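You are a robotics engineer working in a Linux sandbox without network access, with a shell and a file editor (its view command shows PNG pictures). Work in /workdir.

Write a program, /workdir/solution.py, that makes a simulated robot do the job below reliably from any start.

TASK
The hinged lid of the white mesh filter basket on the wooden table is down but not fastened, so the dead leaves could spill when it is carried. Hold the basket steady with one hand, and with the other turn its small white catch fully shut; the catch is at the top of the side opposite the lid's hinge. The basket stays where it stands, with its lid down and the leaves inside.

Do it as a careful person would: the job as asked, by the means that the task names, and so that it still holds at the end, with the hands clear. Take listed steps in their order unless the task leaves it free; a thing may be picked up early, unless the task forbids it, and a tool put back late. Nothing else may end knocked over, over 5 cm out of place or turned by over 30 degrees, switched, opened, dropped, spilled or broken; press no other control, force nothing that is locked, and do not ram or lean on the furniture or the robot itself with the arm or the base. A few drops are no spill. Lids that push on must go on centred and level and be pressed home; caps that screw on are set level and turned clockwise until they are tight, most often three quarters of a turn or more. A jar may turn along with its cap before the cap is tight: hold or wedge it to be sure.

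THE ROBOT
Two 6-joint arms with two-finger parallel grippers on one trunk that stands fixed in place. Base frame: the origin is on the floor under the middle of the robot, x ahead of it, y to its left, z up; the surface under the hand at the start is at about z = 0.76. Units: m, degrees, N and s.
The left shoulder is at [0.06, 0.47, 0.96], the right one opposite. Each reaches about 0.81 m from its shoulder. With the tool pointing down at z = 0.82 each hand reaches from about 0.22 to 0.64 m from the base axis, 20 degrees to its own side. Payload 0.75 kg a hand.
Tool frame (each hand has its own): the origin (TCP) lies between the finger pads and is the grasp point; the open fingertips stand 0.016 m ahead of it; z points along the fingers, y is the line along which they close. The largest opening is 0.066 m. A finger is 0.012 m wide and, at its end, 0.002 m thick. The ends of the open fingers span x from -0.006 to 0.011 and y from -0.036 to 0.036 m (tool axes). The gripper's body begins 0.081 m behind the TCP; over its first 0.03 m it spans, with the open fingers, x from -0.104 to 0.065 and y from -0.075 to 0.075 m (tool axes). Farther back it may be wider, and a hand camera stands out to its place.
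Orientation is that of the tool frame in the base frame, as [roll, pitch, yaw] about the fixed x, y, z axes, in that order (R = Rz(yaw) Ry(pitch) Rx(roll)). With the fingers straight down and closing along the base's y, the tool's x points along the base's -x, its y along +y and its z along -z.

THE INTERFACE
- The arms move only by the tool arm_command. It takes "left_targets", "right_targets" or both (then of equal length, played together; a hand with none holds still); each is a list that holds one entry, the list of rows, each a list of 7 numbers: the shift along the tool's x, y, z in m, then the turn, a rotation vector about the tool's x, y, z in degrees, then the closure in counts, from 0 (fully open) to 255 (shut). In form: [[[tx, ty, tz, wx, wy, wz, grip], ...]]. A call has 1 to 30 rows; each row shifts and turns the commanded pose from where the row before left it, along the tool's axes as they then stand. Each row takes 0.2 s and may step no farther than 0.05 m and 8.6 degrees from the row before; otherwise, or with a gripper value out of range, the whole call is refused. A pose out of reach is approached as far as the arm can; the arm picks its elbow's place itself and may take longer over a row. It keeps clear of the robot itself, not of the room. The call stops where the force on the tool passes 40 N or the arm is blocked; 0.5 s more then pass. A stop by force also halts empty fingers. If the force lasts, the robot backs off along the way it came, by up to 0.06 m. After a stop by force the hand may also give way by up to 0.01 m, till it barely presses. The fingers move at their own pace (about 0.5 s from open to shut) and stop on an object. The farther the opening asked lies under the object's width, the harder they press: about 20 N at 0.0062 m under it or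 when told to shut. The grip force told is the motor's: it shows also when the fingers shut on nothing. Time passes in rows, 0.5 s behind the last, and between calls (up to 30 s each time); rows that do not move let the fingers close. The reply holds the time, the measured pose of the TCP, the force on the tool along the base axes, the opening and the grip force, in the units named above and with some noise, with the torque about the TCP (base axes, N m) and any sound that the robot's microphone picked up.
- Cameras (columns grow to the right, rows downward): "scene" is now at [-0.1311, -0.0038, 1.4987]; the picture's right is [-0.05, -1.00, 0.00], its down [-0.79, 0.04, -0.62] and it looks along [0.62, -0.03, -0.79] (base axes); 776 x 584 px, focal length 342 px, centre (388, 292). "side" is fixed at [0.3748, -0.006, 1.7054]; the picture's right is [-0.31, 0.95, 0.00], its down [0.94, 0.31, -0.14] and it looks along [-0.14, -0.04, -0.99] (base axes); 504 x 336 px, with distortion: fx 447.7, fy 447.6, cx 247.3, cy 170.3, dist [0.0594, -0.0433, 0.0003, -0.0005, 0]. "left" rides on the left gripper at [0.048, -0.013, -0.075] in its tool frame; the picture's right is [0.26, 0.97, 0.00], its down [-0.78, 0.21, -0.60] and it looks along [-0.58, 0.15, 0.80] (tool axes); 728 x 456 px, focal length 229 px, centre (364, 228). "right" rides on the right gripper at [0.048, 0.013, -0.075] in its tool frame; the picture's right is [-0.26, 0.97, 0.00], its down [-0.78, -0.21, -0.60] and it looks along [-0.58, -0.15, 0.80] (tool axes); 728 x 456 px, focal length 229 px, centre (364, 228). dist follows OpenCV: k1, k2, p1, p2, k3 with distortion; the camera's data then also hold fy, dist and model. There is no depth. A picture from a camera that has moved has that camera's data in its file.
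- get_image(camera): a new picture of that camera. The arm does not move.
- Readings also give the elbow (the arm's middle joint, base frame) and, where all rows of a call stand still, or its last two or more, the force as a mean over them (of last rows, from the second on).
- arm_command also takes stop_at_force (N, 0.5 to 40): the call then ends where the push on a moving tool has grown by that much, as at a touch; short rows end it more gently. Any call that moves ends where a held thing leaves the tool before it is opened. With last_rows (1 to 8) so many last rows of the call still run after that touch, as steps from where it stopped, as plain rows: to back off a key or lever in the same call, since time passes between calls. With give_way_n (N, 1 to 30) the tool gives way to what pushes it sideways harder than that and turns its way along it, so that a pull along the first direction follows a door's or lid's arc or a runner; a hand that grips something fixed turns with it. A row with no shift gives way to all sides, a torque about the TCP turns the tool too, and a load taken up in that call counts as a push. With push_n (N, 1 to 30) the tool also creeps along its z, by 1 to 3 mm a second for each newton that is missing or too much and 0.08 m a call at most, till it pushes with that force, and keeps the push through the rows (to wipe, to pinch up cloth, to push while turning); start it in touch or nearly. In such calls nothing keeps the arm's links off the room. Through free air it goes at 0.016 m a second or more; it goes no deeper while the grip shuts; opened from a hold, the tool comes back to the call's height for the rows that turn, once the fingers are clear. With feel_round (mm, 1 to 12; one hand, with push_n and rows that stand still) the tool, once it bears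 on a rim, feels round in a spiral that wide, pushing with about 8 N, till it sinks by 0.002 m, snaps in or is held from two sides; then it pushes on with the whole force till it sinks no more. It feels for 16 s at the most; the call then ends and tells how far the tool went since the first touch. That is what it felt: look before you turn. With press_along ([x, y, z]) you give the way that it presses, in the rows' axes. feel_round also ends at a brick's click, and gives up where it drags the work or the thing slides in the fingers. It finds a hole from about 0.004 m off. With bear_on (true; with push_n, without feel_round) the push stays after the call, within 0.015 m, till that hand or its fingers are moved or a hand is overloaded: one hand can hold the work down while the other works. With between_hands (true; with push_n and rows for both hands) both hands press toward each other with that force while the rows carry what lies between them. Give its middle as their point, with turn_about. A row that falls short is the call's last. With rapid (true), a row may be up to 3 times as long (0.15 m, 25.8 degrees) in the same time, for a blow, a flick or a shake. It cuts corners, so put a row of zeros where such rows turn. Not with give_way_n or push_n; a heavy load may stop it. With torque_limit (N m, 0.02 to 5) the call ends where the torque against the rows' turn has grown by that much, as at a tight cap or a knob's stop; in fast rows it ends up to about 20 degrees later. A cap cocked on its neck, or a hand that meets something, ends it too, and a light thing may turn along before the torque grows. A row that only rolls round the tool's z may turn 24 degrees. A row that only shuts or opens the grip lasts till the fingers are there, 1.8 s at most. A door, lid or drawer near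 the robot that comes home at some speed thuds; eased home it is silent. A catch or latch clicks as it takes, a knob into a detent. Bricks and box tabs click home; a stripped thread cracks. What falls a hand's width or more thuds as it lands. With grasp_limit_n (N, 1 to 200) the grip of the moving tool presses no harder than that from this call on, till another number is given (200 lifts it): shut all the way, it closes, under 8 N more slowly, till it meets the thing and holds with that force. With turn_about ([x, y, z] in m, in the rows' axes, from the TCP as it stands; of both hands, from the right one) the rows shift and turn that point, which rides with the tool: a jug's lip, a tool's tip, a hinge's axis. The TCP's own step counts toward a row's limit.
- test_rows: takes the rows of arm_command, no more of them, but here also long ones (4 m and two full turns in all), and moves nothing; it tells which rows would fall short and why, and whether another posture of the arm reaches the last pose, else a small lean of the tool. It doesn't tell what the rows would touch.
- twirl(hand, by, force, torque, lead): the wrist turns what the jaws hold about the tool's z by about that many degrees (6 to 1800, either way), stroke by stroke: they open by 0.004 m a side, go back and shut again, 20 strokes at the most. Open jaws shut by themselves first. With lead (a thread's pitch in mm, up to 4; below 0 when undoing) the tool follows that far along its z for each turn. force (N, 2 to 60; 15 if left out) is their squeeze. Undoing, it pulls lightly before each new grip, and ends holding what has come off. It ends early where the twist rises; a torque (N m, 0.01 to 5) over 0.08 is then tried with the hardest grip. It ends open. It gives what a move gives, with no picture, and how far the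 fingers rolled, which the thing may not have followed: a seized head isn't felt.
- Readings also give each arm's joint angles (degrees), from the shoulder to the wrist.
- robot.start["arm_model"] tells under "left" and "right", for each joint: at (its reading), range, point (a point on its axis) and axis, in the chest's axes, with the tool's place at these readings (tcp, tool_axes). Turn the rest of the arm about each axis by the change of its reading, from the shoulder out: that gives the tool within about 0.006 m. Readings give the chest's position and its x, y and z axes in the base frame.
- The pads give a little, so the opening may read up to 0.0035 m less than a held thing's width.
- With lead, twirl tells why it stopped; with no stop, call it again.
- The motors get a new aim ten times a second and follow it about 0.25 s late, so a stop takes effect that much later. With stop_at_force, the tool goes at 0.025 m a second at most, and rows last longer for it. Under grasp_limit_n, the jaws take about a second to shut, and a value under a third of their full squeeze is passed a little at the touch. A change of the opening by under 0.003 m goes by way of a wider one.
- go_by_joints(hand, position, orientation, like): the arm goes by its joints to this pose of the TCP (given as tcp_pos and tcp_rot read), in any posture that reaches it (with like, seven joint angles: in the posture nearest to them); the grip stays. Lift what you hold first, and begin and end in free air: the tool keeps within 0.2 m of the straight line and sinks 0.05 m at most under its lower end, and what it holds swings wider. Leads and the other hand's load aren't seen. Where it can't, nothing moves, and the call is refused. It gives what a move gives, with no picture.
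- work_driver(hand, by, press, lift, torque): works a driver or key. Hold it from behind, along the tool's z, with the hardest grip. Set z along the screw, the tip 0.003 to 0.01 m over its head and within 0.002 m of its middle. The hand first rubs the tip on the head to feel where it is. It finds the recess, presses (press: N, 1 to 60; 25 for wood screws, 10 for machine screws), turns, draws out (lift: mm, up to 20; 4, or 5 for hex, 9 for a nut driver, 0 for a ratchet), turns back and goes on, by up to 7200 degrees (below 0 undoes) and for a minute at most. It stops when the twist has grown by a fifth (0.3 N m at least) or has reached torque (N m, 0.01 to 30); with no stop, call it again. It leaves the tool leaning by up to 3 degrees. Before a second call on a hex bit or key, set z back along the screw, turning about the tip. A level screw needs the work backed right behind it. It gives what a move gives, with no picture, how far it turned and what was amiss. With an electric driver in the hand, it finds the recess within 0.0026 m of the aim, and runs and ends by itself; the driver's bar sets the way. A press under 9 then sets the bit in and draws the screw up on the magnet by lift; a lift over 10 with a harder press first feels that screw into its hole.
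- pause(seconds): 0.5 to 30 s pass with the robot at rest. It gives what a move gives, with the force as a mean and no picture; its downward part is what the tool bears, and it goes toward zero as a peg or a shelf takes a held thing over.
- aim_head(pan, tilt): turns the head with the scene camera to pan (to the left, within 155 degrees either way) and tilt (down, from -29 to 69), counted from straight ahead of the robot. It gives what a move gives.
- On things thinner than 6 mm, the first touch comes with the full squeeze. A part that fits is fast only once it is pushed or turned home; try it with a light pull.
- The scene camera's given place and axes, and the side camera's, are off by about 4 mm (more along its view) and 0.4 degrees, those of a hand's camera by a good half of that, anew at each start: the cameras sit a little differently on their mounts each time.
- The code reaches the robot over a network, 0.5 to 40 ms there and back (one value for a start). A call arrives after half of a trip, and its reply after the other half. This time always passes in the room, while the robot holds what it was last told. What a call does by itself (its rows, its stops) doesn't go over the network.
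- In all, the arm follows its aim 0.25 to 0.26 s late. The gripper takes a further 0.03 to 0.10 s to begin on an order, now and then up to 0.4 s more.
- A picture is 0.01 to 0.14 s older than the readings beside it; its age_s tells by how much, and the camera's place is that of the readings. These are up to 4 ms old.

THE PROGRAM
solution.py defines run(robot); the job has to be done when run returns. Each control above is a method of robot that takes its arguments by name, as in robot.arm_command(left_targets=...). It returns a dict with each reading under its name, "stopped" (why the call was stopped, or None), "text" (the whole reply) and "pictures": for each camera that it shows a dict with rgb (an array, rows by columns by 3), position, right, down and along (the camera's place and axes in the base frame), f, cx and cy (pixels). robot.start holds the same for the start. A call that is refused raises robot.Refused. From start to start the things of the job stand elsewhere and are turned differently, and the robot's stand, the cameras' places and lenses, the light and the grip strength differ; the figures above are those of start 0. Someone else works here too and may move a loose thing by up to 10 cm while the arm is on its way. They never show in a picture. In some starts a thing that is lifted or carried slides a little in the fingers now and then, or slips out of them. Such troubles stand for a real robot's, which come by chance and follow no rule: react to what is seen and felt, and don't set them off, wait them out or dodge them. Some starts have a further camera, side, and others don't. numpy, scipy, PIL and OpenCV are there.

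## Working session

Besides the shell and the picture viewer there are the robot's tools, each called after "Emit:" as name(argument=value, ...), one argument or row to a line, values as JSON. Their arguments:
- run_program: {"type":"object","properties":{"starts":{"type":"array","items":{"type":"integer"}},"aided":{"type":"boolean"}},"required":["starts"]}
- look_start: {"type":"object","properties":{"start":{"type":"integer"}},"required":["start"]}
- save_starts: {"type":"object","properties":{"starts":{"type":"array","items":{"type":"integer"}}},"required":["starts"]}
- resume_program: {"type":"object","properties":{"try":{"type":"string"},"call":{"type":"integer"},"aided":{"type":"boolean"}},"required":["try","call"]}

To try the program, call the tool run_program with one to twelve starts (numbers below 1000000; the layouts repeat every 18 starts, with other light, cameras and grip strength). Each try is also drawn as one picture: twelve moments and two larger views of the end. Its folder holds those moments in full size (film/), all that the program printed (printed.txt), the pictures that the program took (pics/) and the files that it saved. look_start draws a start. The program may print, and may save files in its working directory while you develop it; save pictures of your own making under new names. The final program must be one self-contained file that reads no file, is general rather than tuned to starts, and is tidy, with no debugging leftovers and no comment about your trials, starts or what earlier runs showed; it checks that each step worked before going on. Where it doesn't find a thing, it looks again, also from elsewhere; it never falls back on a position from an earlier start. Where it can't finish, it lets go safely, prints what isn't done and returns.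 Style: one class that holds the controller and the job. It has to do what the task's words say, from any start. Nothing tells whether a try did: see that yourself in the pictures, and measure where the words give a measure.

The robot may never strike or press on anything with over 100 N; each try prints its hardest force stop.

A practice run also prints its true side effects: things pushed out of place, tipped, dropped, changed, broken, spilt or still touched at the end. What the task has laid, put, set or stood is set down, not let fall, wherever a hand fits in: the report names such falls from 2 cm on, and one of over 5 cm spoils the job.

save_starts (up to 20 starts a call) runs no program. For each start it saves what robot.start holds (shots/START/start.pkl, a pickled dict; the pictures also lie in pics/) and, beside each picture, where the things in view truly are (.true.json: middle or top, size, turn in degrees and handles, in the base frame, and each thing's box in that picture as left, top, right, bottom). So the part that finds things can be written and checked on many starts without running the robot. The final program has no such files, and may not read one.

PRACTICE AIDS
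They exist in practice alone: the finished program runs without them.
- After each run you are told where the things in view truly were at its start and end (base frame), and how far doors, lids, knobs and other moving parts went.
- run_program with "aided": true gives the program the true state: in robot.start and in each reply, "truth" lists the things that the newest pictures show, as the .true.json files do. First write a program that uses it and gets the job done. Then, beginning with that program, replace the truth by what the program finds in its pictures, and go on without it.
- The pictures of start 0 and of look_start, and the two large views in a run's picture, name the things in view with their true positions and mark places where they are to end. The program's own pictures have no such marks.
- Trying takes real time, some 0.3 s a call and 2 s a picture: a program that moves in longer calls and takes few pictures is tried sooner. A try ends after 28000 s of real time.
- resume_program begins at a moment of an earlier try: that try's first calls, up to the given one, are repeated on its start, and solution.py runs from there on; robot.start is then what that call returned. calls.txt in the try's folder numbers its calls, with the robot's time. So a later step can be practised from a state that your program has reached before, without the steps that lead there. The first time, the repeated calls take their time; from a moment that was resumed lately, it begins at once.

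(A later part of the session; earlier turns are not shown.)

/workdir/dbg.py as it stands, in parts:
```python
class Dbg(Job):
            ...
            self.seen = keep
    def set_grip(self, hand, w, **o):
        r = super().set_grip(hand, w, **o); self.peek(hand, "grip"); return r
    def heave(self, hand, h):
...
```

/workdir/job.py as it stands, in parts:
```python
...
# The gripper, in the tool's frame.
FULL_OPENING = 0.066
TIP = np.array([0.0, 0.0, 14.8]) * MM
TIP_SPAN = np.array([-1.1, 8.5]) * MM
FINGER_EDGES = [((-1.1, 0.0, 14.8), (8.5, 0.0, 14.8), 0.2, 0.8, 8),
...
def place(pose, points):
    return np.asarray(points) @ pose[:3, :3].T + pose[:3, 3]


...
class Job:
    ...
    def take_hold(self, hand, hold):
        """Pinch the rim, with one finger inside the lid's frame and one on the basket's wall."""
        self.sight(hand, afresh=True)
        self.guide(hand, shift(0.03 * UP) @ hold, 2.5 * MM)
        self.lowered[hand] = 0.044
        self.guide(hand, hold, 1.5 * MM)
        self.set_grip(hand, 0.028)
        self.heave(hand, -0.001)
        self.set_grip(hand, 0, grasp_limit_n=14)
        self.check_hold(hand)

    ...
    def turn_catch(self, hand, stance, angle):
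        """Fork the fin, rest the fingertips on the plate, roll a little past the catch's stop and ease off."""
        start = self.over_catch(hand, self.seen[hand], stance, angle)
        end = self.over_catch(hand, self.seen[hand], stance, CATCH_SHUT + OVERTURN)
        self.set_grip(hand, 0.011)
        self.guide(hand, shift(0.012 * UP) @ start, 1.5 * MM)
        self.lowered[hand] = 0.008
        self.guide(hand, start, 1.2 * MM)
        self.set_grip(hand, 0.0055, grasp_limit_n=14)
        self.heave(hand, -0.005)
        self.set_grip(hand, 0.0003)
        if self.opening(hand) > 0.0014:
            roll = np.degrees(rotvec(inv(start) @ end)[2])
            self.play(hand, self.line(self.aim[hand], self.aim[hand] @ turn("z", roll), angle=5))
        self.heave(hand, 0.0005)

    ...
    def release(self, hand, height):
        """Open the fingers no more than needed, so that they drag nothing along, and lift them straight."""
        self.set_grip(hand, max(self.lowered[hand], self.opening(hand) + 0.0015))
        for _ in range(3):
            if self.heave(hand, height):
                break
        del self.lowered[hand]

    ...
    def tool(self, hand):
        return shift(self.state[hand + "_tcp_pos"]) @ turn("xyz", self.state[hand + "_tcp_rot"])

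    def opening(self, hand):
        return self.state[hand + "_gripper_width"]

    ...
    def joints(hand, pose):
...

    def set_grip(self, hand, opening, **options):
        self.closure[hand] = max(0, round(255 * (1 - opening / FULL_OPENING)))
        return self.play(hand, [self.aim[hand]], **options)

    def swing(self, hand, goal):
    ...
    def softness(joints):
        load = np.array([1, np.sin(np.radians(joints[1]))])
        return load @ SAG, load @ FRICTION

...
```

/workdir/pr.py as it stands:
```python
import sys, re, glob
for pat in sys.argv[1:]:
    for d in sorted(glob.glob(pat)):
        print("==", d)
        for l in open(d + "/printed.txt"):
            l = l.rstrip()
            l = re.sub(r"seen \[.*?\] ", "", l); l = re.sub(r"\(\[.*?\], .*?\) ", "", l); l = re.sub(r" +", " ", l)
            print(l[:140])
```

Emit:
run_program(
  starts=[907,903,917,906],
  aided=true,
)

```text
start 907: the program ran to its end; ended at 104 s after 77 calls; force stops 0; side effects: none; picture: runs/022_start907/film.png
truly, at the start (base frame, m): filter basket middle [0.489, 0.044, 0.839], turned -117.0 degrees; filter basket catch middle [0.459, -0.035, 0.921], turned to 0.0 degrees (shut 90.0, open 0.0); spray bottle trigger middle [0.403, 0.636, 0.985], turned to -0.0 degrees (shut 0.0, open 20.0); spray bottle middle [0.39, 0.67, 0.895], turned 110.0 degrees; filter basket lid middle [0.491, 0.045, 0.91], turned to -0.0 degrees (shut 0.0, open 120.0); small o-ring middle [0.42, 0.56, 0.762], turned 90.0 degrees; rear right guide roller middle [0.587, -0.317, 0.788], turned to -0.0 degrees (shut 0.0, open 360.0); dead leaf middle [0.441, 0.023, 0.771], turned -104.0 degrees; dead leaf middle [0.525, -0.006, 0.771], turned -167.0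 degrees; rear right wheel middle [0.672, -0.316, 0.835], turned to -0.0 degrees (shut 0.0, open 360.0); large o-ring middle [0.36, 0.48, 0.762], turned 90.0 degrees; right hood latch middle [0.7, -0.386, 1.106], turned to 0.0 degrees (shut 90.0, open 0.0); dead leaf middle [0.473, 0.08, 0.771], turned -126.0 degrees; control box middle [0.59, 0.5, 0.843], turned 90.0 degrees; cleaner hood middle [0.66, -0.495, 0.998], turned to 80.0 degrees (shut 0.0, open 100.0); start button middle [0.647, 0.567, 0.839], slid to -0.0 (shut 0.0, open 0.003)
truly, at the end (base frame, m): filter basket middle [0.489, 0.044, 0.839], turned -117.0 degrees; filter basket catch middle [0.458, -0.031, 0.921], turned to 88.3 degrees (shut 90.0, open 0.0); filter basket lid middle [0.492, 0.044, 0.91], turned to -0.0 degrees (shut 0.0, open 120.0); spray bottle trigger middle [0.403, 0.636, 0.985], turned to -0.0 degrees (shut 0.0, open 20.0); large o-ring middle [0.36, 0.48, 0.762], turned 90.0 degrees; dead leaf middle [0.443, 0.098, 0.771], turned -96.0 degrees; rear right guide roller middle [0.587, -0.317, 0.788], turned to -0.0 degrees (shut 0.0, open 360.0); dead leaf middle [0.473, 0.079, 0.771], turned -127.0 degrees; right hood latch middle [0.7, -0.386, 1.106], turned to 0.0 degrees (shut 90.0, open 0.0); dead leaf middle [0.411, 0.038, 0.771], turned -132.0 degrees; cleaner hood middle [0.66, -0.495, 0.998], turned to 80.0 degrees (shut 0.0, open 100.0); small o-ring middle [0.42, 0.56, 0.762], turned 90.0 degrees; control box middle [0.59, 0.5, 0.843], turned 90.0 degrees; dead leaf middle [0.442, 0.023, 0.771], turned -105.0 degrees; power switch middle [0.649, 0.422, 0.841], turned to -14.0 degrees (shut -14.0, open 14.0); rear right wheel middle [0.672, -0.316, 0.835], turned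 to -0.0 degrees (shut 0.0, open 360.0)
truly, parts that move: filter basket catch turns from 90 (shut) to 0 (open) degrees: 0 at the start, 0 to 90 on the way, 88.3 at the end; spray bottle trigger turns from 0 (shut) to 20 (open) degrees: -0 at the start, -0 to -0 on the way, -0 at the end; filter basket lid turns from 0 (shut) to 120 (open) degrees: -0 at the start, -0 to -0 on the way, -0 at the end; rear right guide roller turns from 0 (shut) to 360 (open) degrees: -0 at the start, -0 to -0 on the way, -0 at the end; rear right wheel turns from 0 (shut) to 360 (open) degrees: -0 at the start, -0 to -0 on the way, -0 at the end; right hood latch turns from 90 (shut) to 0 (open) degrees: 0 at the start, 0 to 0 on the way, 0 at the end; cleaner hood turns from 0 (shut) to 100 (open) degrees: 80 at the start, 80 to 80 on the way, 80 at the end; start button slides from 0 (shut) to 3 (open) mm: -0 at the start, -0 to -0 on the way, -0 at the end
839], -117.0) CATCH 0.0
  5 l n2 225/248 tip [-126.9  -87.9  -12.7] lean 35 lat -35 yaw 81.1 bend 96 w 43.9 F 0 seen [463.6 -21.9 908.4] ([0.489, 0.044, 0.839], -117.0) CATCH 0.0
  6 l n1 231/249 tip [-127.1  -86.5  -12.1] lean 36 lat -36 yaw 81.4 bend 96 w 43.9 F 0 seen [463.8 -21.8 908.4] ([0.489, 0.044, 0.839], -117.0) CATCH 0.0
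grip  7 l n1 228/256 tip [-127.1  -86.4  -11.9] lean 36 lat -36 yaw 81.4 bend 96 w 28.2 F 0 seen [463.9 -21.8 908.3] ([0.489, 0.044, 0.839], -117.0) CATCH 0.0
grip  8 l n2 230/251 tip [-127.5  -84.9  -10.8] lean 36 lat -36 yaw 81.7 bend 96 w 15.3 F 13 seen [463.5 -21.7 908.2] ([0.488, 0.045, 0.839], -117.0) CATCH -0.0
  9 r n2 257/259 tip [15.7  4.8 58.1] lean 16 lat 15 yaw 0.4 bend 41 w 30.4 F 0 seen [456.9 -30.  917.9] ([0.488, 0.045, 0.839], -117.0) CATCH 0.0
ANGLE -1 0.66 ([0.488, 0.045, 0.839], -117.0) CATCH 0.0
 10 r n9 196/220 tip [-0.7  2.2 21.5] lean 15 lat 15 yaw -0.1 bend 41 w 10.9 F 0 seen [455.2 -29.5 917.4] ([0.489, 0.044, 0.839], -117.0) CATCH 0.0
 11 r n3 179/212 tip [-0.7  0.3 17.5] lean 15 lat 15 yaw -0.1 bend 42 w 10.9 F 0 seen [454.8 -29.7 917.8] ([0.489, 0.044, 0.839], -117.0) CATCH 0.0
 12 r n5 176/202 tip [-0.3  0.4  7.1] lean 15 lat 15 yaw -0.2 bend 44 w 10.9 F 0 seen [454.6 -29.7 917.7] ([0.489, 0.044, 0.839], -117.0) CATCH 0.0
grip 13 r n1 178/207 tip [-0.3  0.3  6.2] lean 15 lat 15 yaw -0.3 bend 44 w 6.0 F 0 seen [454.6 -29.4 917.5] ([0.489, 0.044, 0.839], -117.0) CATCH 0.0
grip 14 r n2 180/209 tip [-0.7  0.4  6.2] lean 15 lat 15 yaw -0.0 bend 44 w 3.7 F 12 seen [454.6 -29.4 917.5] ([0.489, 0.044, 0.839], -117.0) CATCH 0.4
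done 15 r n1 133/143 tip [-1.6 -0.6  7.2] lean 16 lat -2 yaw 102.8 bend 44 w 5.3 F 14 seen [455.1 -30.2 917.6] ([0.489, 0.044, 0.839], -117.0) CATCH 90.0
ease 16 r n1 138/143 tip [-1.6 -0.5  7.2] lean 16 lat -2 yaw 102.9 bend 44 w 5.3 F 13 seen [455.  -30.3 917.8] ([0.489, 0.044, 0.839], -117.0) CATCH 90.0
grip 17 r n1 133/135 tip [-1.1 -0.6  7.8] lean 16 lat -2 yaw 103.9 bend 44 w 8.4 F 0 seen [455.1 -29.9 917.6] ([0.489, 0.044, 0.839], -117.0) CATCH 88.3
 18 r n3 284/288 tip [14.3 -0.7 62.3] lean 15 lat 1 yaw 90.0 bend 41 w 29.6 F 0 seen [457.3 -31.2 918.1] ([0.489, 0.044, 0.839], -117.0) CATCH 88.3
ANGLE 89 0.41 ([0.489, 0.044, 0.839], -117.0) CATCH 88.3
grip 19 l n1 231/248 tip [-128.2  -84.2  -10.3] lean 36 lat -36 yaw 81.8 bend 96 w 44.2 F 0 seen [464.2 -21.7 908.5] ([0.489, 0.044, 0.839], -117.0) CATCH 88.3
The catch is shut and the basket stands 0 mm from where it was found.

start 903: the program ran to its end; ended at 94 s after 72 calls; force stops 0; side effects: none; picture: runs/022_start903/film.png
truly, at the start (base frame, m): filter basket middle [0.425, -0.065, 0.839], turned 127.0 degrees; filter basket catch middle [0.368, -0.002, 0.921], turned to 0.0 degrees (shut 90.0, open 0.0); filter basket lid middle [0.424, -0.067, 0.91], turned to -0.0 degrees (shut 0.0, open 120.0); dead leaf middle [0.418, -0.113, 0.771], turned 167.0 degrees; dead leaf middle [0.427, -0.012, 0.771], turned 139.0 degrees; dead leaf middle [0.364, -0.075, 0.771], turned 77.0 degrees; dead leaf middle [0.455, 0.008, 0.771], turned 112.0 degrees; dead leaf middle [0.464, -0.066, 0.771], turned 117.0 degrees; dead leaf middle [0.494, -0.047, 0.771], turned 147.0 degrees; rear right guide roller middle [0.587, -0.367, 0.788], turned to -0.0 degrees (shut 0.0, open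 360.0); rear right wheel middle [0.672, -0.366, 0.835], turned to -0.0 degrees (shut 0.0, open 360.0); right hood latch middle [0.7, -0.436, 1.106], turned to 0.0 degrees (shut 90.0, open 0.0); large o-ring middle [0.36, 0.43, 0.762], turned 90.0 degrees; cleaner hood middle [0.66, -0.545, 0.998], turned to 80.0 degrees (shut 0.0, open 100.0)
truly, at the end (base frame, m): filter basket middle [0.423, -0.065, 0.839], turned 128.0 degrees; filter basket catch middle [0.369, -0.004, 0.921], turned to 87.8 degrees (shut 90.0, open 0.0); filter basket lid middle [0.422, -0.067, 0.91], turned to -0.0 degrees (shut 0.0, open 120.0); spray bottle trigger middle [0.403, 0.586, 0.985], turned to -0.0 degrees (shut 0.0, open 20.0); large o-ring middle [0.36, 0.43, 0.762], turned 90.0 degrees; dead leaf middle [0.417, -0.114, 0.771], turned 168.0 degrees; dead leaf middle [0.362, -0.076, 0.771], turned 78.0 degrees; small o-ring middle [0.42, 0.51, 0.762], turned 90.0 degrees; spray bottle middle [0.39, 0.62, 0.895], turned 110.0 degrees; control box middle [0.59, 0.45, 0.843], turned 90.0 degrees; rear right guide roller middle [0.587, -0.367, 0.788], turned to -0.0 degrees (shut 0.0, open 360.0); dead leaf middle [0.462, -0.066, 0.771], turned 118.0 degrees; right hood latch middle [0.7, -0.436, 1.106], turned to 0.0 degrees (shut 90.0, open 0.0); power switch middle [0.649, 0.372, 0.841], turned to -14.0 degrees (shut -14.0, open 14.0); dead leaf middle [0.425, -0.013, 0.771], turned 140.0 degrees; cleaner hood middle [0.66, -0.545, 0.998], turned to 80.0 degrees (shut 0.0, open 100.0)
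truly, parts that move: filter basket catch turns from 90 (shut) to 0 (open) degrees: 0 at the start, 0 to 90 on the way, 87.8 at the end; filter basket lid turns from 0 (shut) to 120 (open) degrees: -0 at the start, -0 to -0 on the way, -0 at the end; rear right guide roller turns from 0 (shut) to 360 (open) degrees: -0 at the start, -0 to -0 on the way, -0 at the end; rear right wheel turns from 0 (shut) to 360 (open) degrees: -0 at the start, -0 to -0 on the way, -0 at the end; right hood latch turns from 90 (shut) to 0 (open) degrees: 0 at the start, 0 to 0 on the way, 0 at the end; cleaner hood turns from 0 (shut) to 100 (open) degrees: 80 at the start, 80 to 80 on the way, 80 at the end; power switch turns from -14 (shut) to 14 (open) degrees: -14 at the start, -14 to -14 on the way, -14 at the end; spray bottle trigger turns from 0 (shut) to 20 (open) degrees: -0 at the start, -0 to -0 on the way, -0 at the end
065, 0.839], 127.0) CATCH 0.0
  5 r n4 206/249 tip [-127.2  101.   -12.5] lean 42 lat 35 yaw 88.8 bend 111 w 44.3 F 0 seen [377.9  -6.  925.4] ([0.425, -0.065, 0.839], 127.0) CATCH 0.0
  6 r n1 205/248 tip [-128.1  102.4  -13.6] lean 41 lat 35 yaw 88.8 bend 111 w 44.3 F 0 seen [377.9  -5.6 925.2] ([0.425, -0.065, 0.839], 127.0) CATCH 0.0
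grip  7 r n1 216/256 tip [-128.2  103.9  -14.2] lean 41 lat 35 yaw 88.9 bend 111 w 28.3 F 0 seen [377.9  -5.6 925. ] ([0.425, -0.065, 0.839], 127.0) CATCH 0.0
grip  8 r n2 213/251 tip [-128.6  101.   -12. ] lean 42 lat 35 yaw 88.0 bend 111 w 16.3 F 12 seen [377.5  -6.3 925. ] ([0.425, -0.065, 0.839], 127.0) CATCH 0.0
  9 l n2 333/335 tip [ 9.5 -2.2 60.6] lean 10 lat 10 yaw -0.0 bend 44 w 29.9 F 0 seen [364.6  -7.9 920. ] ([0.425, -0.065, 0.839], 127.0) CATCH 0.0
ANGLE 1 0.70 ([0.425, -0.065, 0.839], 127.0) CATCH 0.0
 10 l n3 259/276 tip [-0.8  1.3 18.3] lean 10 lat 10 yaw 0.6 bend 48 w 11.1 F 0 seen [364.5  -6.4 919.9] ([0.425, -0.065, 0.839], 127.0) CATCH 0.0
 11 l n1 258/273 tip [ 0.5 -0.3 18.7] lean 10 lat 10 yaw 1.0 bend 47 w 11.1 F 0 seen [364.6  -6.1 919.7] ([0.425, -0.065, 0.839], 127.0) CATCH 0.0
 12 l n5 220/245 tip [-0.   0.6  6.2] lean 10 lat 10 yaw 1.0 bend 50 w 11.1 F 0 seen [365.2  -5.7 919.8] ([0.425, -0.065, 0.839], 127.0) CATCH 0.2
grip 13 l n1 204/236 tip [-0.1  0.5  6.5] lean 10 lat 10 yaw 1.0 bend 50 w 6.1 F 0 seen [365.2  -5.8 919.7] ([0.425, -0.065, 0.839], 127.0) CATCH 0.2
grip 14 l n2 204/232 tip [-0.2  1.4  6.2] lean 10 lat 10 yaw 1.2 bend 50 w 3.5 F 14 seen [365.9  -5.8 919.5] ([0.425, -0.066, 0.839], 127.0) CATCH 0.7
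done 15 l n1 109/116 tip [-2.  -1.   6.2] lean 11 lat -4 yaw 103.3 bend 50 w 5.3 F 16 seen [364.7  -5.7 919.8] ([0.425, -0.066, 0.839], 127.0) CATCH 90.0
ease 16 l n1 102/114 tip [-1.5 -0.7  6.3] lean 10 lat -4 yaw 103.0 bend 50 w 5.2 F 16 seen [362.8  -6.1 920. ] ([0.423, -0.065, 0.839], 128.0) CATCH 90.0
grip 17 l n1 114/122 tip [-1.8 -0.6  7.2] lean 10 lat -4 yaw 103.7 bend 50 w 8.4 F 0 seen [362.7  -5.9 920. ] ([0.423, -0.065, 0.839], 128.0) CATCH 87.8
 18 l n3 277/279 tip [ 9.6 -6.6 60.2] lean 9 lat -1 yaw 89.5 bend 44 w 30.4 F 0 seen [361.2  -8.4 919.9] ([0.423, -0.065, 0.839], 128.0) CATCH 87.8
ANGLE 89 0.56 ([0.423, -0.065, 0.839], 128.0) CATCH 87.8
grip 19 r n1 212/252 tip [-128.6  103.   -13.2] lean 41 lat 34 yaw 88.1 bend 111 w 44.0 F 0 seen [375.5  -6.1 924.1] ([0.423, -0.065, 0.839], 128.0) CATCH 87.8
The catch is shut and the basket stands 1 mm from where it was found.

start 917: the program ran to its end; ended at 102 s after 77 calls; force stops 0; side effects: none; picture: runs/022_start917/film.png
truly, at the start (base frame, m): filter basket middle [0.424, 0.043, 0.839], turned -140.0 degrees; filter basket catch middle [0.365, -0.019, 0.921], turned to 0.0 degrees (shut 90.0, open 0.0); filter basket lid middle [0.426, 0.042, 0.91], turned to -0.0 degrees (shut 0.0, open 120.0); dead leaf middle [0.437, -0.018, 0.771], turned 170.0 degrees; dead leaf middle [0.403, 0.11, 0.771], turned -120.0 degrees; dead leaf middle [0.371, 0.042, 0.771], turned -128.0 degrees; dead leaf middle [0.423, 0.081, 0.771], turned -150.0 degrees; dead leaf middle [0.349, 0.068, 0.771], turned -155.0 degrees; dead leaf middle [0.473, 0.038, 0.771], turned -100.0 degrees; rear right guide roller middle [0.637, -0.167, 0.788], turned to -0.0 degrees (shut 0.0, open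 360.0); rear right wheel middle [0.722, -0.166, 0.835], turned to -0.0 degrees (shut 0.0, open 360.0); right hood latch middle [0.75, -0.236, 1.106], turned to 0.0 degrees (shut 90.0, open 0.0); cleaner hood middle [0.71, -0.345, 0.998], turned to 80.0 degrees (shut 0.0, open 100.0)
truly, at the end (base frame, m): filter basket middle [0.423, 0.041, 0.839], turned -140.0 degrees; filter basket catch middle [0.364, -0.015, 0.921], turned to 90.0 degrees (shut 90.0, open 0.0); filter basket lid middle [0.425, 0.04, 0.91], turned to -0.0 degrees (shut 0.0, open 120.0); dead leaf middle [0.402, 0.109, 0.771], turned -120.0 degrees; dead leaf middle [0.349, 0.067, 0.771], turned -155.0 degrees; dead leaf middle [0.422, 0.08, 0.771], turned -150.0 degrees; dead leaf middle [0.371, 0.041, 0.771], turned -128.0 degrees; cleaner hood middle [0.71, -0.345, 0.998], turned to 80.0 degrees (shut 0.0, open 100.0); dead leaf middle [0.436, -0.019, 0.771], turned 170.0 degrees; dead leaf middle [0.472, 0.037, 0.771], turned -100.0 degrees
truly, parts that move: filter basket catch turns from 90 (shut) to 0 (open) degrees: 0 at the start, 0 to 90 on the way, 90 at the end; filter basket lid turns from 0 (shut) to 120 (open) degrees: -0 at the start, -0 to -0 on the way, -0 at the end; rear right guide roller turns from 0 (shut) to 360 (open) degrees: -0 at the start, -0 to -0 on the way, -0 at the end; rear right wheel turns from 0 (shut) to 360 (open) degrees: -0 at the start, -0 to -0 on the way, -0 at the end; right hood latch turns from 90 (shut) to 0 (open) degrees: 0 at the start, 0 to 0 on the way, 0 at the end; cleaner hood turns from 0 (shut) to 100 (open) degrees: 80 at the start, 80 to 80 on the way, 80 at the end
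 0.839], -140.0) CATCH 0.0
  3 l n2 248/260 tip [-128.5  -84.8   16.6] lean 37 lat -35 yaw 81.5 bend 101 w 43.9 F 0 seen [365.8 -17.9 919.6] ([0.424, 0.043, 0.839], -140.0) CATCH 0.0
  4 l n3 187/231 tip [-127.9  -85.5  -12.9] lean 37 lat -35 yaw 81.2 bend 104 w 43.9 F 0 seen [365.3 -17.  919.1] ([0.424, 0.043, 0.839], -140.0) CATCH 0.0
grip  5 l n1 184/232 tip [-126.3  -85.2  -12.7] lean 37 lat -36 yaw 81.4 bend 104 w 28.1 F 0 seen [365.2 -16.8 919.2] ([0.424, 0.043, 0.839], -140.0) CATCH 0.0
grip  6 l n2 178/222 tip [-126.9  -84.6  -13.2] lean 37 lat -36 yaw 81.9 bend 104 w 17.8 F 12 seen [365.  -16.5 919.3] ([0.424, 0.043, 0.839], -140.0) CATCH -0.0
  7 r n2 225/234 tip [ 8.4  5.3 59.8] lean 10 lat 9 yaw -0.3 bend 49 w 30.0 F 0 seen [362.2 -18.  917.4] ([0.424, 0.043, 0.839], -140.0) CATCH 0.0
ANGLE -1 0.61 ([0.424, 0.043, 0.839], -140.0) CATCH 0.0
  8 r n5 180/201 tip [ 0.5  0.2 18.5] lean 10 lat 9 yaw -0.1 bend 53 w 10.8 F 0 seen [362.8 -17.7 917.2] ([0.424, 0.043, 0.839], -140.0) CATCH 0.0
  9 r n8 159/184 tip [ 1.1 -0.2  4.6] lean 10 lat 9 yaw -0.1 bend 56 w 10.8 F 0 seen [362.6 -17.6 917. ] ([0.424, 0.043, 0.839], -140.0) CATCH -0.0
 10 r n7 153/191 tip [ 0.2 -0.1  6.7] lean 10 lat 9 yaw -0.1 bend 55 w 10.8 F 0 seen [363.1 -17.9 916.7] ([0.424, 0.043, 0.839], -140.0) CATCH 0.0
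grip 11 r n1 157/189 tip [-0.2  0.8  6.7] lean 10 lat 9 yaw 0.0 bend 55 w 5.9 F 0 seen [362.8 -17.7 916.5] ([0.424, 0.043, 0.839], -140.0) CATCH 0.0
grip 12 r n2 160/190 tip [-0.4  0.9  6.7] lean 10 lat 9 yaw 0.0 bend 55 w 3.1 F 14 seen [362.4 -18.  916.5] ([0.423, 0.043, 0.839], -140.0) CATCH 0.2
done 13 r n1 113/117 tip [-1.  -1.2  6.6] lean 10 lat 3 yaw 103.1 bend 55 w 4.9 F 16 seen [363.2 -18.6 917.3] ([0.423, 0.043, 0.839], -140.0) CATCH 90.0
ease 14 r n1 115/120 tip [-1.  -1.1  6.5] lean 10 lat 3 yaw 103.1 bend 55 w 5.0 F 16 seen [363.3 -18.8 917.3] ([0.424, 0.043, 0.839], -140.0) CATCH 90.0
grip 15 r n1 154/161 tip [-0.4 -1.2  6.2] lean 11 lat 3 yaw 104.1 bend 56 w 14.5 F 0 seen [363.5 -19.  917.1] ([0.424, 0.043, 0.839], -140.0) CATCH 90.0
 16 r n3 270/272 tip [ 7.8  5.5 60.4] lean 10 lat 5 yaw 89.6 bend 49 w 30.1 F 0 seen [362.8 -19.1 917.5] ([0.424, 0.043, 0.839], -140.0) CATCH 90.0
ANGLE 91 0.55 ([0.424, 0.043, 0.839], -140.0) CATCH 90.0
grip 17 l n1 196/230 tip [-127.3  -85.   -12.6] lean 38 lat -36 yaw 82.9 bend 104 w 43.9 F 0 seen [364.2 -17.9 919.3] ([0.423, 0.041, 0.839], -140.0) CATCH 90.0
The catch is shut and the basket stands 1 mm from where it was found.

start 906: the program ran to its end; ended at 172 s after 133 calls; force stops 0; side effects: none; picture: runs/022_start906/film.png
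truly, at the start (base frame, m): filter basket middle [0.492, -0.025, 0.839], turned 161.0 degrees; filter basket catch middle [0.409, -0.006, 0.921], turned to 0.0 degrees (shut 90.0, open 0.0); filter basket lid middle [0.493, -0.027, 0.91], turned to -0.0 degrees (shut 0.0, open 120.0); dead leaf middle [0.447, -0.067, 0.771], turned 111.0 degrees; dead leaf middle [0.476, 0.052, 0.771], turned 146.0 degrees; dead leaf middle [0.513, -0.069, 0.771], turned -159.0 degrees; dead leaf middle [0.539, 0.027, 0.771], turned -179.0 degrees; rear right guide roller middle [0.587, -0.217, 0.788], turned to -0.0 degrees (shut 0.0, open 360.0); rear right wheel middle [0.672, -0.216, 0.835], turned to -0.0 degrees (shut 0.0, open 360.0); right hood latch middle [0.7, -0.286, 1.106], turned to 0.0 degrees (shut 90.0, open 0.0); cleaner hood middle [0.66, -0.395, 0.998], turned to 80.0 degrees (shut 0.0, open 100.0)
truly, at the end (base frame, m): filter basket middle [0.492, -0.027, 0.839], turned 161.0 degrees; filter basket catch middle [0.413, -0.006, 0.921], turned to 90.0 degrees (shut 90.0, open 0.0); filter basket lid middle [0.493, -0.03, 0.91], turned to -0.0 degrees (shut 0.0, open 120.0); cleaner hood middle [0.66, -0.395, 0.998], turned to 80.0 degrees (shut 0.0, open 100.0); right hood latch middle [0.7, -0.286, 1.106], turned to 0.0 degrees (shut 90.0, open 0.0); dead leaf middle [0.447, -0.07, 0.771], turned 111.0 degrees; rear right guide roller middle [0.587, -0.217, 0.788], turned to -0.0 degrees (shut 0.0, open 360.0); large o-ring middle [0.36, 0.58, 0.762], turned 90.0 degrees; dead leaf middle [0.475, 0.05, 0.771], turned 146.0 degrees; dead leaf middle [0.513, -0.072, 0.771], turned -159.0 degrees
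truly, parts that move: filter basket catch turns from 90 (shut) to 0 (open) degrees: 0 at the start, 0 to 90 on the way, 90 at the end; filter basket lid turns from 0 (shut) to 120 (open) degrees: -0 at the start, -0 to -0 on the way, -0 at the end; rear right guide roller turns from 0 (shut) to 360 (open) degrees: -0 at the start, -0 to -0 on the way, -0 at the end; rear right wheel turns from 0 (shut) to 360 (open) degrees: -0 at the start, -0 to -0 on the way, -0 at the end; right hood latch turns from 90 (shut) to 0 (open) degrees: 0 at the start, 0 to 0 on the way, 0 at the end; cleaner hood turns from 0 (shut) to 100 (open) degrees: 80 at the start, 80 to 80 on the way, 80 at the end; front right wheel turns from 0 (shut) to 360 (open) degrees: -0 at the start, -0 to -0 on the way, -0 at the end; left hood latch turns from 90 (shut) to 0 (open) degrees: 0 at the start, 0 to 0 on the way, 0 at the end
6, 0.839], 160.0) CATCH -0.0
done 16 l n1 114/117 tip [ 1.7 -0.   5.4] lean 13 lat -11 yaw 103.3 bend 43 w 5.1 F 16 seen [409.   -1.6 917.5] ([0.492, -0.027, 0.839], 160.0) CATCH 90.0
ease 17 l n1 113/116 tip [ 1.8 -0.1  5.5] lean 13 lat -11 yaw 103.3 bend 43 w 5.1 F 16 seen [408.8  -1.6 917.5] ([0.492, -0.027, 0.839], 160.0) CATCH 90.0
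grip 18 l n1 123/127 tip [1.1 0.4 6.1] lean 13 lat -11 yaw 103.9 bend 43 w 8.1 F 0 seen [408.8  -1.6 917.3] ([0.492, -0.027, 0.839], 160.0) CATCH 87.2
 19 l n4 286/288 tip [  8.1 -11.   60. ] lean 14 lat -10 yaw 90.3 bend 40 w 29.7 F 0 seen [407.3  -3.1 917. ] ([0.492, -0.027, 0.839], 160.0) CATCH 87.2
ANGLE 88 0.60 ([0.492, -0.027, 0.839], 160.0) CATCH 87.2
 20 l n2 180/182 tip [ 0.9  1.  19.8] lean 14 lat -9 yaw 87.9 bend 42 w 11.0 F 0 seen [408.   -2.  916.9] ([0.492, -0.027, 0.839], 160.0) CATCH 87.2
 21 l n8 146/148 tip [1.6 0.3 8.3] lean 14 lat -9 yaw 87.9 bend 44 w 11.0 F 0 seen [408.5  -2.  916.8] ([0.492, -0.027, 0.839], 160.0) CATCH 87.2
 22 l n8 164/167 tip [-1.3  0.9 11. ] lean 15 lat -10 yaw 88.3 bend 44 w 11.0 F 0 seen [408.4  -2.1 917. ] ([0.492, -0.027, 0.839], 160.0) CATCH 87.2
 23 l n4 146/150 tip [0.5 0.2 8.1] lean 14 lat -9 yaw 88.1 bend 44 w 11.0 F 0 seen [408.6  -1.7 917. ] ([0.492, -0.027, 0.839], 160.0) CATCH 87.2
grip 24 l n1 134/137 tip [-0.  -0.1  8.4] lean 14 lat -9 yaw 88.2 bend 44 w 6.0 F 0 seen [408.5  -1.8 917.2] ([0.492, -0.027, 0.839], 160.0) CATCH 87.2
grip 25 l n2 124/128 tip [-1.   0.1  6.8] lean 14 lat -9 yaw 88.1 bend 44 w 3.0 F 15 seen [408.8  -2.1 917.1] ([0.492, -0.027, 0.839], 160.0) CATCH 89.1
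done 26 l n1 114/119 tip [-0.4  0.1  6.1] lean 14 lat -12 yaw 102.8 bend 44 w 5.6 F 16 seen [408.3  -2.7 917.5] ([0.492, -0.028, 0.839], 161.0) CATCH 90.0
ease 27 l n1 116/119 tip [ 0.1 -0.1  6.8] lean 14 lat -12 yaw 103.1 bend 43 w 5.6 F 15 seen [408.3  -3.  917.7] ([0.492, -0.028, 0.839], 161.0) CATCH 90.0
grip 28 l n1 124/128 tip [-1.5  0.3  8.7] lean 14 lat -12 yaw 103.9 bend 43 w 7.8 F 1 seen [408.3  -3.  917.7] ([0.492, -0.028, 0.839], 161.0) CATCH 90.0
 29 l n3 288/291 tip [  9.  -12.1  62.6] lean 14 lat -10 yaw 90.1 bend 40 w 30.1 F 0 seen [406.8  -4.3 917.1] ([0.492, -0.027, 0.839], 161.0) CATCH 90.0
ANGLE 91 0.64 ([0.492, -0.027, 0.839], 161.0) CATCH 90.0
grip 30 r n1 295/343 tip [-120.3  101.5  -12.2] lean 35 lat -35 yaw 88.8 bend 76 w 43.4 F 0 seen [414.3   1.2 910.2] ([0.492, -0.027, 0.839], 161.0) CATCH 90.0
The catch is shut and the basket stands 2 mm from where it was found.
```

```bash
cd /workdir && for s in 903 907 906; do echo $s; awk '{printf "%s:%s ", $1, substr($4,1,3)}' runs/022_start$s/calls.txt; echo; done; python pr.py 'runs/022_start906' | sed -n 1,22p
```

```text
903
1:arm 2:arm 3:go_ 4:arm 5:arm 6:go_ 7:get 8:arm 9:arm 10:get 11:arm 12:arm 13:get 14:get 15:arm 16:arm 17:get 18:arm 19:arm 20:get 21:arm 22:arm 23:arm 24:arm 25:get 26:arm 27:get 28:arm 29:get 30:arm 31:arm 32:get 33:arm 34:arm 35:get 36:arm 37:arm 38:arm 39:get 40:arm 41:get 42:arm 43:arm 44:arm 45:arm 46:arm 47:get 48:arm 49:get 50:arm 51:arm 52:get 53:arm 54:get 55:arm 56:get 57:arm 58:get 59:arm 60:arm 61:arm 62:get 63:arm 64:get 65:arm 66:arm 67:arm 68:go_ 69:arm 70:arm 71:go_ 72:get 
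907
1:arm 2:arm 3:go_ 4:arm 5:arm 6:go_ 7:get 8:arm 9:arm 10:get 11:arm 12:arm 13:get 14:get 15:arm 16:arm 17:get 18:arm 19:get 20:arm 21:arm 22:get 23:arm 24:get 25:arm 26:get 27:arm 28:arm 29:get 30:arm 31:arm 32:get 33:arm 34:arm 35:arm 36:arm 37:arm 38:arm 39:arm 40:arm 41:arm 42:get 43:arm 44:arm 45:arm 46:get 47:arm 48:arm 49:arm 50:arm 51:arm 52:get 53:arm 54:get 55:arm 56:arm 57:get 58:arm 59:get 60:arm 61:get 62:arm 63:get 64:arm 65:arm 66:arm 67:get 68:arm 69:get 70:arm 71:arm 72:arm 73:go_ 74:arm 75:arm 76:go_ 77:get 
906
1:arm 2:arm 3:go_ 4:arm 5:arm 6:go_ 7:get 8:arm 9:arm 10:arm 11:get 12:arm 13:arm 14:get 15:get 16:arm 17:arm 18:get 19:arm 20:arm 21:get 22:arm 23:arm 24:arm 25:arm 26:get 27:arm 28:get 29:arm 30:arm 31:get 32:arm 33:arm 34:get 35:arm 36:arm 37:arm 38:arm 39:arm 40:arm 41:arm 42:get 43:arm 44:arm 45:get 46:arm 47:arm 48:arm 49:arm 50:arm 51:arm 52:arm 53:arm 54:get 55:arm 56:arm 57:arm 58:arm 59:arm 60:arm 61:arm 62:arm 63:get 64:arm 65:get 66:arm 67:get 68:arm 69:arm 70:get 71:arm 72:get 73:arm 74:get 75:arm 76:get 77:arm 78:arm 79:arm 80:arm 81:get 82:arm 83:arm 84:get 85:arm 86:arm 87:arm 88:arm 89:arm 90:arm 91:arm 92:arm 93:get 94:arm 95:arm 96:arm 97:arm 98:arm 99:arm 100:arm 101:arm 102:get 103:arm 104:arm 105:arm 106:arm 107:get 108:arm 109:get 110:arm 111:arm 112:get 113:arm 114:get 115:arm 116:get 117:arm 118:get 119:arm 120:arm 121:arm 122:get 123:arm 124:get 125:arm 126:arm 127:arm 128:go_ 129:arm 130:arm 131:arm 132:go_ 133:get 
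== runs/022_start906
plan [409.4 -5.5] 167 right [-121.3 111.8 0.1] left (-1, 0, 0)
 0 r n6 422/425 tip [-121.8 125.7 64.6] lean 36 lat -36 yaw 94.1 bend 71 w 43.8 F 0 CATCH 0.0
 1 l n2 350/357 tip [ 13.6 -10.1 71.8] lean 14 lat 12 yaw -2.1 bend 40 w 43.9 F 0 CATCH 0.0
 2 r n0 424/424 tip [-123.5 125.9 64.8] lean 36 lat -36 yaw 94.1 bend 71 w 43.8 F 0 CATCH 0.0
 3 r n2 334/342 tip [-121.8 105.2 15.3] lean 35 lat -35 yaw 88.1 bend 73 w 43.8 F 0 CATCH 0.0
 4 r n2 340/346 tip [-121.5 103.9 17.2] lean 35 lat -35 yaw 88.8 bend 73 w 43.8 F 0 CATCH 0.0
 5 r n4 295/338 tip [-121.5 104.3 -12.7] lean 35 lat -35 yaw 88.4 bend 77 w 43.8 F 0 CATCH 0.0
grip 6 r n1 285/327 tip [-121.5 104.2 -12.2] lean 35 lat -35 yaw 88.5 bend 77 w 27.8 F 0 CATCH 0.0
grip 7 r n2 286/322 tip [-120.9 101.1 -11.9] lean 35 lat -35 yaw 88.7 bend 76 w 15.8 F 12 CATCH 0.0
 8 l n2 345/351 tip [ 10.2 -10.1 59.7] lean 14 lat 10 yaw 0.4 bend 42 w 30.2 F 0 CATCH 0.0
ANGLE 1 0.76 CATCH 0.0
 9 l n7 270/288 tip [ 0.3 1.5 20.1] lean 15 lat 11 yaw 0.8 bend 43 w 11.0 F 0 CATCH 0.0
 10 l n2 277/295 tip [ 0. -0.2 20.7] lean 14 lat 10 yaw 1.3 bend 43 w 11.0 F 0 CATCH -0.0
 11 l n8 237/246 tip [0.7 0.2 4.3] lean 15 lat 11 yaw 1.0 bend 46 w 10.9 F 0 CATCH -0.0
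 12 l n8 236/250 tip [0.4 1. 8.5] lean 14 lat 10 yaw 0.8 bend 43 w 11.0 F 0 CATCH -0.0
 13 l n1 238/256 tip [-0.3 -0.3 8.4] lean 14 lat 10 yaw 0.7 bend 43 w 11.0 F 0 CATCH -0.0
grip 14 l n1 229/248 tip [-0.1 -0.5 7.9] lean 14 lat 10 yaw 0.7 bend 43 w 6.0 F 0 CATCH -0.0
grip 15 l n2 215/232 tip [-0.8 -1.6 6.2] lean 13 lat 10 yaw 0.7 bend 43 w 2.9 F 15 CATCH -0.0
done 16 l n1 114/117 tip [ 1.7 -0. 5.4] lean 13 lat -11 yaw 103.3 bend 43 w 5.1 F 16 CATCH 90.0
ease 17 l n1 113/116 tip [ 1.8 -0.1 5.5] lean 13 lat -11 yaw 103.3 bend 43 w 5.1 F 16 CATCH 90.0
grip 18 l n1 123/127 tip [1.1 0.4 6.1] lean 13 lat -11 yaw 103.9 bend 43 w 8.1 F 0 CATCH 87.2
```

```bash
cd /workdir && cat > exp.py <<'EOF'
def run(robot):
    s = robot.start
    h = min(("left", "right"), key=lambda k: s[k + "_gripper_width"])
    def go(tag, rows, **o):
        r = robot.arm_command(**{h + "_targets": [rows]}, **o)
        t = robot.get_image(camera=h)
        c = [x["now"] for x in t["truth"] if x["name"] == "filter basket catch"]
        print("##", tag, "w %.1f F %.1f" % (r[h + "_gripper_width"] * 1000, r[h + "_finger_force"]), c)
    Z = [0, 0, 0, 0, 0, 0]
    G = lambda w: round(255 * (1 - w / 66))
    V = VARIANT
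    if V == 1:
        go("soft", [Z + [254]] * 2, grasp_limit_n=2)
        go("open", [Z + [G(8)]])
    if V == 2:
        go("unroll", [[0, 0, 0, 0, 0, 4.5, 254]] * 2)
        go("open", [Z + [G(8)]])
EOF
sed 's/VARIANT/1/' exp.py > solution.py
```

```text
(no output)
```

Emit:
resume_program(
  try="022_start903",
  call=56,
  aided=true,
)

```text
start 903: the program ran to its end; ended at 74 s after 4 calls; force stops 0; side effects: basket is still touched; basket lid is still touched; picture: runs/023_start903/film.png
truly, at the start (base frame, m): filter basket middle [0.425, -0.065, 0.839], turned 127.0 degrees; filter basket catch middle [0.368, -0.002, 0.921], turned to 0.0 degrees (shut 90.0, open 0.0); filter basket lid middle [0.424, -0.067, 0.91], turned to -0.0 degrees (shut 0.0, open 120.0); dead leaf middle [0.418, -0.113, 0.771], turned 167.0 degrees; dead leaf middle [0.427, -0.012, 0.771], turned 139.0 degrees; dead leaf middle [0.364, -0.075, 0.771], turned 77.0 degrees; dead leaf middle [0.455, 0.008, 0.771], turned 112.0 degrees; dead leaf middle [0.464, -0.066, 0.771], turned 117.0 degrees; dead leaf middle [0.494, -0.047, 0.771], turned 147.0 degrees; rear right guide roller middle [0.587, -0.367, 0.788], turned to -0.0 degrees (shut 0.0, open 360.0); rear right wheel middle [0.672, -0.366, 0.835], turned to -0.0 degrees (shut 0.0, open 360.0); right hood latch middle [0.7, -0.436, 1.106], turned to 0.0 degrees (shut 90.0, open 0.0); large o-ring middle [0.36, 0.43, 0.762], turned 90.0 degrees; cleaner hood middle [0.66, -0.545, 0.998], turned to 80.0 degrees (shut 0.0, open 100.0)
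truly, at the end (base frame, m): filter basket middle [0.423, -0.065, 0.839], turned 128.0 degrees; filter basket catch middle [0.369, -0.004, 0.921], turned to 90.0 degrees (shut 90.0, open 0.0); filter basket lid middle [0.422, -0.067, 0.91], turned to -0.0 degrees (shut 0.0, open 120.0); dead leaf middle [0.417, -0.113, 0.771], turned 168.0 degrees; dead leaf middle [0.362, -0.076, 0.771], turned 78.0 degrees; dead leaf middle [0.424, -0.012, 0.771], turned 140.0 degrees; dead leaf middle [0.451, 0.009, 0.771], turned 113.0 degrees; dead leaf middle [0.491, -0.046, 0.771], turned 148.0 degrees; rear right guide roller middle [0.587, -0.367, 0.788], turned to -0.0 degrees (shut 0.0, open 360.0); rear right wheel middle [0.672, -0.366, 0.835], turned to -0.0 degrees (shut 0.0, open 360.0); small pebble middle [0.691, 0.2, 0.764], turned 90.0 degrees
truly, parts that move: filter basket catch turns from 90 (shut) to 0 (open) degrees: 0 at the start, 0 to 90 on the way, 90 at the end; filter basket lid turns from 0 (shut) to 120 (open) degrees: -0 at the start, -0 to -0 on the way, -0 at the end; rear right guide roller turns from 0 (shut) to 360 (open) degrees: -0 at the start, -0 to -0 on the way, -0 at the end; rear right wheel turns from 0 (shut) to 360 (open) degrees: -0 at the start, -0 to -0 on the way, -0 at the end; right hood latch turns from 90 (shut) to 0 (open) degrees: 0 at the start, 0 to 0 on the way, 0 at the end; cleaner hood turns from 0 (shut) to 100 (open) degrees: 80 at the start, 80 to 80 on the way, 80 at the end; power switch turns from -14 (shut) to 14 (open) degrees: -14 at the start, -14 to -14 on the way, -14 at the end
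## soft w 5.9 F 3.4 [90.0]
## open w 7.9 F 0.0 [90.0]
```

Emit:
resume_program(
  try="022_start906",
  call=74,
  aided=true,
)

```text
start 906: the program ran to its end; ended at 99 s after 4 calls; force stops 0; side effects: basket is still touched; basket lid is still touched; picture: runs/024_start906/film.png
truly, at the start (base frame, m): filter basket middle [0.492, -0.025, 0.839], turned 161.0 degrees; filter basket catch middle [0.409, -0.006, 0.921], turned to 0.0 degrees (shut 90.0, open 0.0); filter basket lid middle [0.493, -0.027, 0.91], turned to -0.0 degrees (shut 0.0, open 120.0); dead leaf middle [0.447, -0.067, 0.771], turned 111.0 degrees; dead leaf middle [0.476, 0.052, 0.771], turned 146.0 degrees; dead leaf middle [0.513, -0.069, 0.771], turned -159.0 degrees; dead leaf middle [0.539, 0.027, 0.771], turned -179.0 degrees; rear right guide roller middle [0.587, -0.217, 0.788], turned to -0.0 degrees (shut 0.0, open 360.0); rear right wheel middle [0.672, -0.216, 0.835], turned to -0.0 degrees (shut 0.0, open 360.0); right hood latch middle [0.7, -0.286, 1.106], turned to 0.0 degrees (shut 90.0, open 0.0); cleaner hood middle [0.66, -0.395, 0.998], turned to 80.0 degrees (shut 0.0, open 100.0)
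truly, at the end (base frame, m): filter basket middle [0.491, -0.026, 0.839], turned 161.0 degrees; filter basket catch middle [0.413, -0.004, 0.921], turned to 90.0 degrees (shut 90.0, open 0.0); filter basket lid middle [0.492, -0.028, 0.91], turned to -0.0 degrees (shut 0.0, open 120.0); dead leaf middle [0.512, -0.07, 0.771], turned -159.0 degrees; dead leaf middle [0.446, -0.068, 0.771], turned 111.0 degrees; rear right guide roller middle [0.587, -0.217, 0.788], turned to -0.0 degrees (shut 0.0, open 360.0); dead leaf middle [0.475, 0.051, 0.771], turned 146.0 degrees; rear right wheel middle [0.672, -0.216, 0.835], turned to -0.0 degrees (shut 0.0, open 360.0); dead leaf middle [0.538, 0.027, 0.771], turned -179.0 degrees; right hood latch middle [0.7, -0.286, 1.106], turned to 0.0 degrees (shut 90.0, open 0.0); cleaner hood middle [0.66, -0.395, 0.998], turned to 80.0 degrees (shut 0.0, open 100.0); front right wheel middle [0.798, -0.216, 0.835], turned to -0.0 degrees (shut 0.0, open 360.0); pool cleaner middle [0.738, -0.396, 0.845], turned 90.0 degrees
truly, parts that move: filter basket catch turns from 90 (shut) to 0 (open) degrees: 0 at the start, 0 to 90 on the way, 90 at the end; filter basket lid turns from 0 (shut) to 120 (open) degrees: -0 at the start, -0 to -0 on the way, -0 at the end; rear right guide roller turns from 0 (shut) to 360 (open) degrees: -0 at the start, -0 to -0 on the way, -0 at the end; rear right wheel turns from 0 (shut) to 360 (open) degrees: -0 at the start, -0 to -0 on the way, -0 at the end; right hood latch turns from 90 (shut) to 0 (open) degrees: 0 at the start, 0 to 0 on the way, 0 at the end; cleaner hood turns from 0 (shut) to 100 (open) degrees: 80 at the start, 80 to 80 on the way, 80 at the end; front right wheel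 turns from 0 (shut) to 360 (open) degrees: -0 at the start, -0 to -0 on the way, -0 at the end; left hood latch turns from 90 (shut) to 0 (open) degrees: 0 at the start, 0 to 0 on the way, 0 at the end
## soft w 5.9 F 3.6 [90.0]
## open w 7.8 F 0.1 [90.0]
```

```bash
cd /workdir && python - <<'EOF'
s = open("job.py").read()
def rep(a, b):
    global s
    assert s.count(a) == 1, (s.count(a), a)
    s = s.replace(a, b)
rep('''        """Open the fingers no more than needed, so that they drag nothing along, and lift them straight."""
        self.set_grip(hand, max(self.lowered[hand], self.opening(hand) + 0.0015))
''', '''        """Slacken the grip so that nothing springs back, open it no more than needed and lift the fingers straight."""
        self.play(hand, [self.aim[hand]] * 2, grasp_limit_n=SLACK_GRIP)
        self.set_grip(hand, max(self.lowered[hand], self.opening(hand) + 0.0015), SLACK_GRIP)
''')
rep('''    def set_grip(self, hand, opening, **options):
        self.closure[hand] = max(0, round(255 * (1 - opening / FULL_OPENING)))
        return self.play(hand, [self.aim[hand]], **options)
''', '''    def set_grip(self, hand, opening, force=FIRM_GRIP):
        self.closure[hand] = max(0, round(255 * (1 - opening / FULL_OPENING)))
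        return self.play(hand, [self.aim[hand]], grasp_limit_n=force)
''')
rep("self.set_grip(hand, 0, grasp_limit_n=14)", "self.set_grip(hand, 0)")
rep("self.set_grip(hand, 0.0055, grasp_limit_n=14)", "self.set_grip(hand, 0.0055)")
rep("FULL_OPENING = 0.066\n", "FULL_OPENING = 0.066\nFIRM_GRIP, SLACK_GRIP = 14, 2\n")
open("job.py", "w").write(s)
d = open("dbg.py").read()
d = d.replace('''    def set_grip(self, hand, w, **o):
        r = super().set_grip(hand, w, **o)''', '''    def set_grip(self, hand, w, *o):
        r = super().set_grip(hand, w, *o)''')
open("dbg.py", "w").write(d)
EOF
cat > dbg2.py <<'EOF'


class Dbg2(Job):
    def __init__(self, robot):
        super().__init__(robot)
        np.set_printoptions(precision=2, suppress=True, linewidth=200)
        self.goal = None; self.log = open("settle.txt", "w")
    def settle(self, hand, goal, tol):
        self.goal = goal; print("settle", hand, tol, "want", self.joints(hand, goal), file=self.log)
        super().settle(hand, goal, tol); self.goal = None; self.log.flush()
    def play(self, hand, poses, **o):
        before = self.joints(hand, self.tool(hand))
        ok = super().play(hand, poses, **o)
        if self.goal is not None:
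            now = self.joints(hand, self.tool(hand))
            print("  err", (now - self.joints(hand, self.goal))[:5], "moved", (now - before)[:5], "held", (self.joints(hand, self.aim[hand]) - now + self.softness(now)[0])[:5], "tip", np.round((place(self.tool(hand), TIP) - place(self.goal, TIP)) * 1000, 1), file=self.log)
        return ok


def run(robot):
    Dbg2(robot).run()
EOF
cat job.py dbg2.py > solution.py
```

```text
(no output)
```

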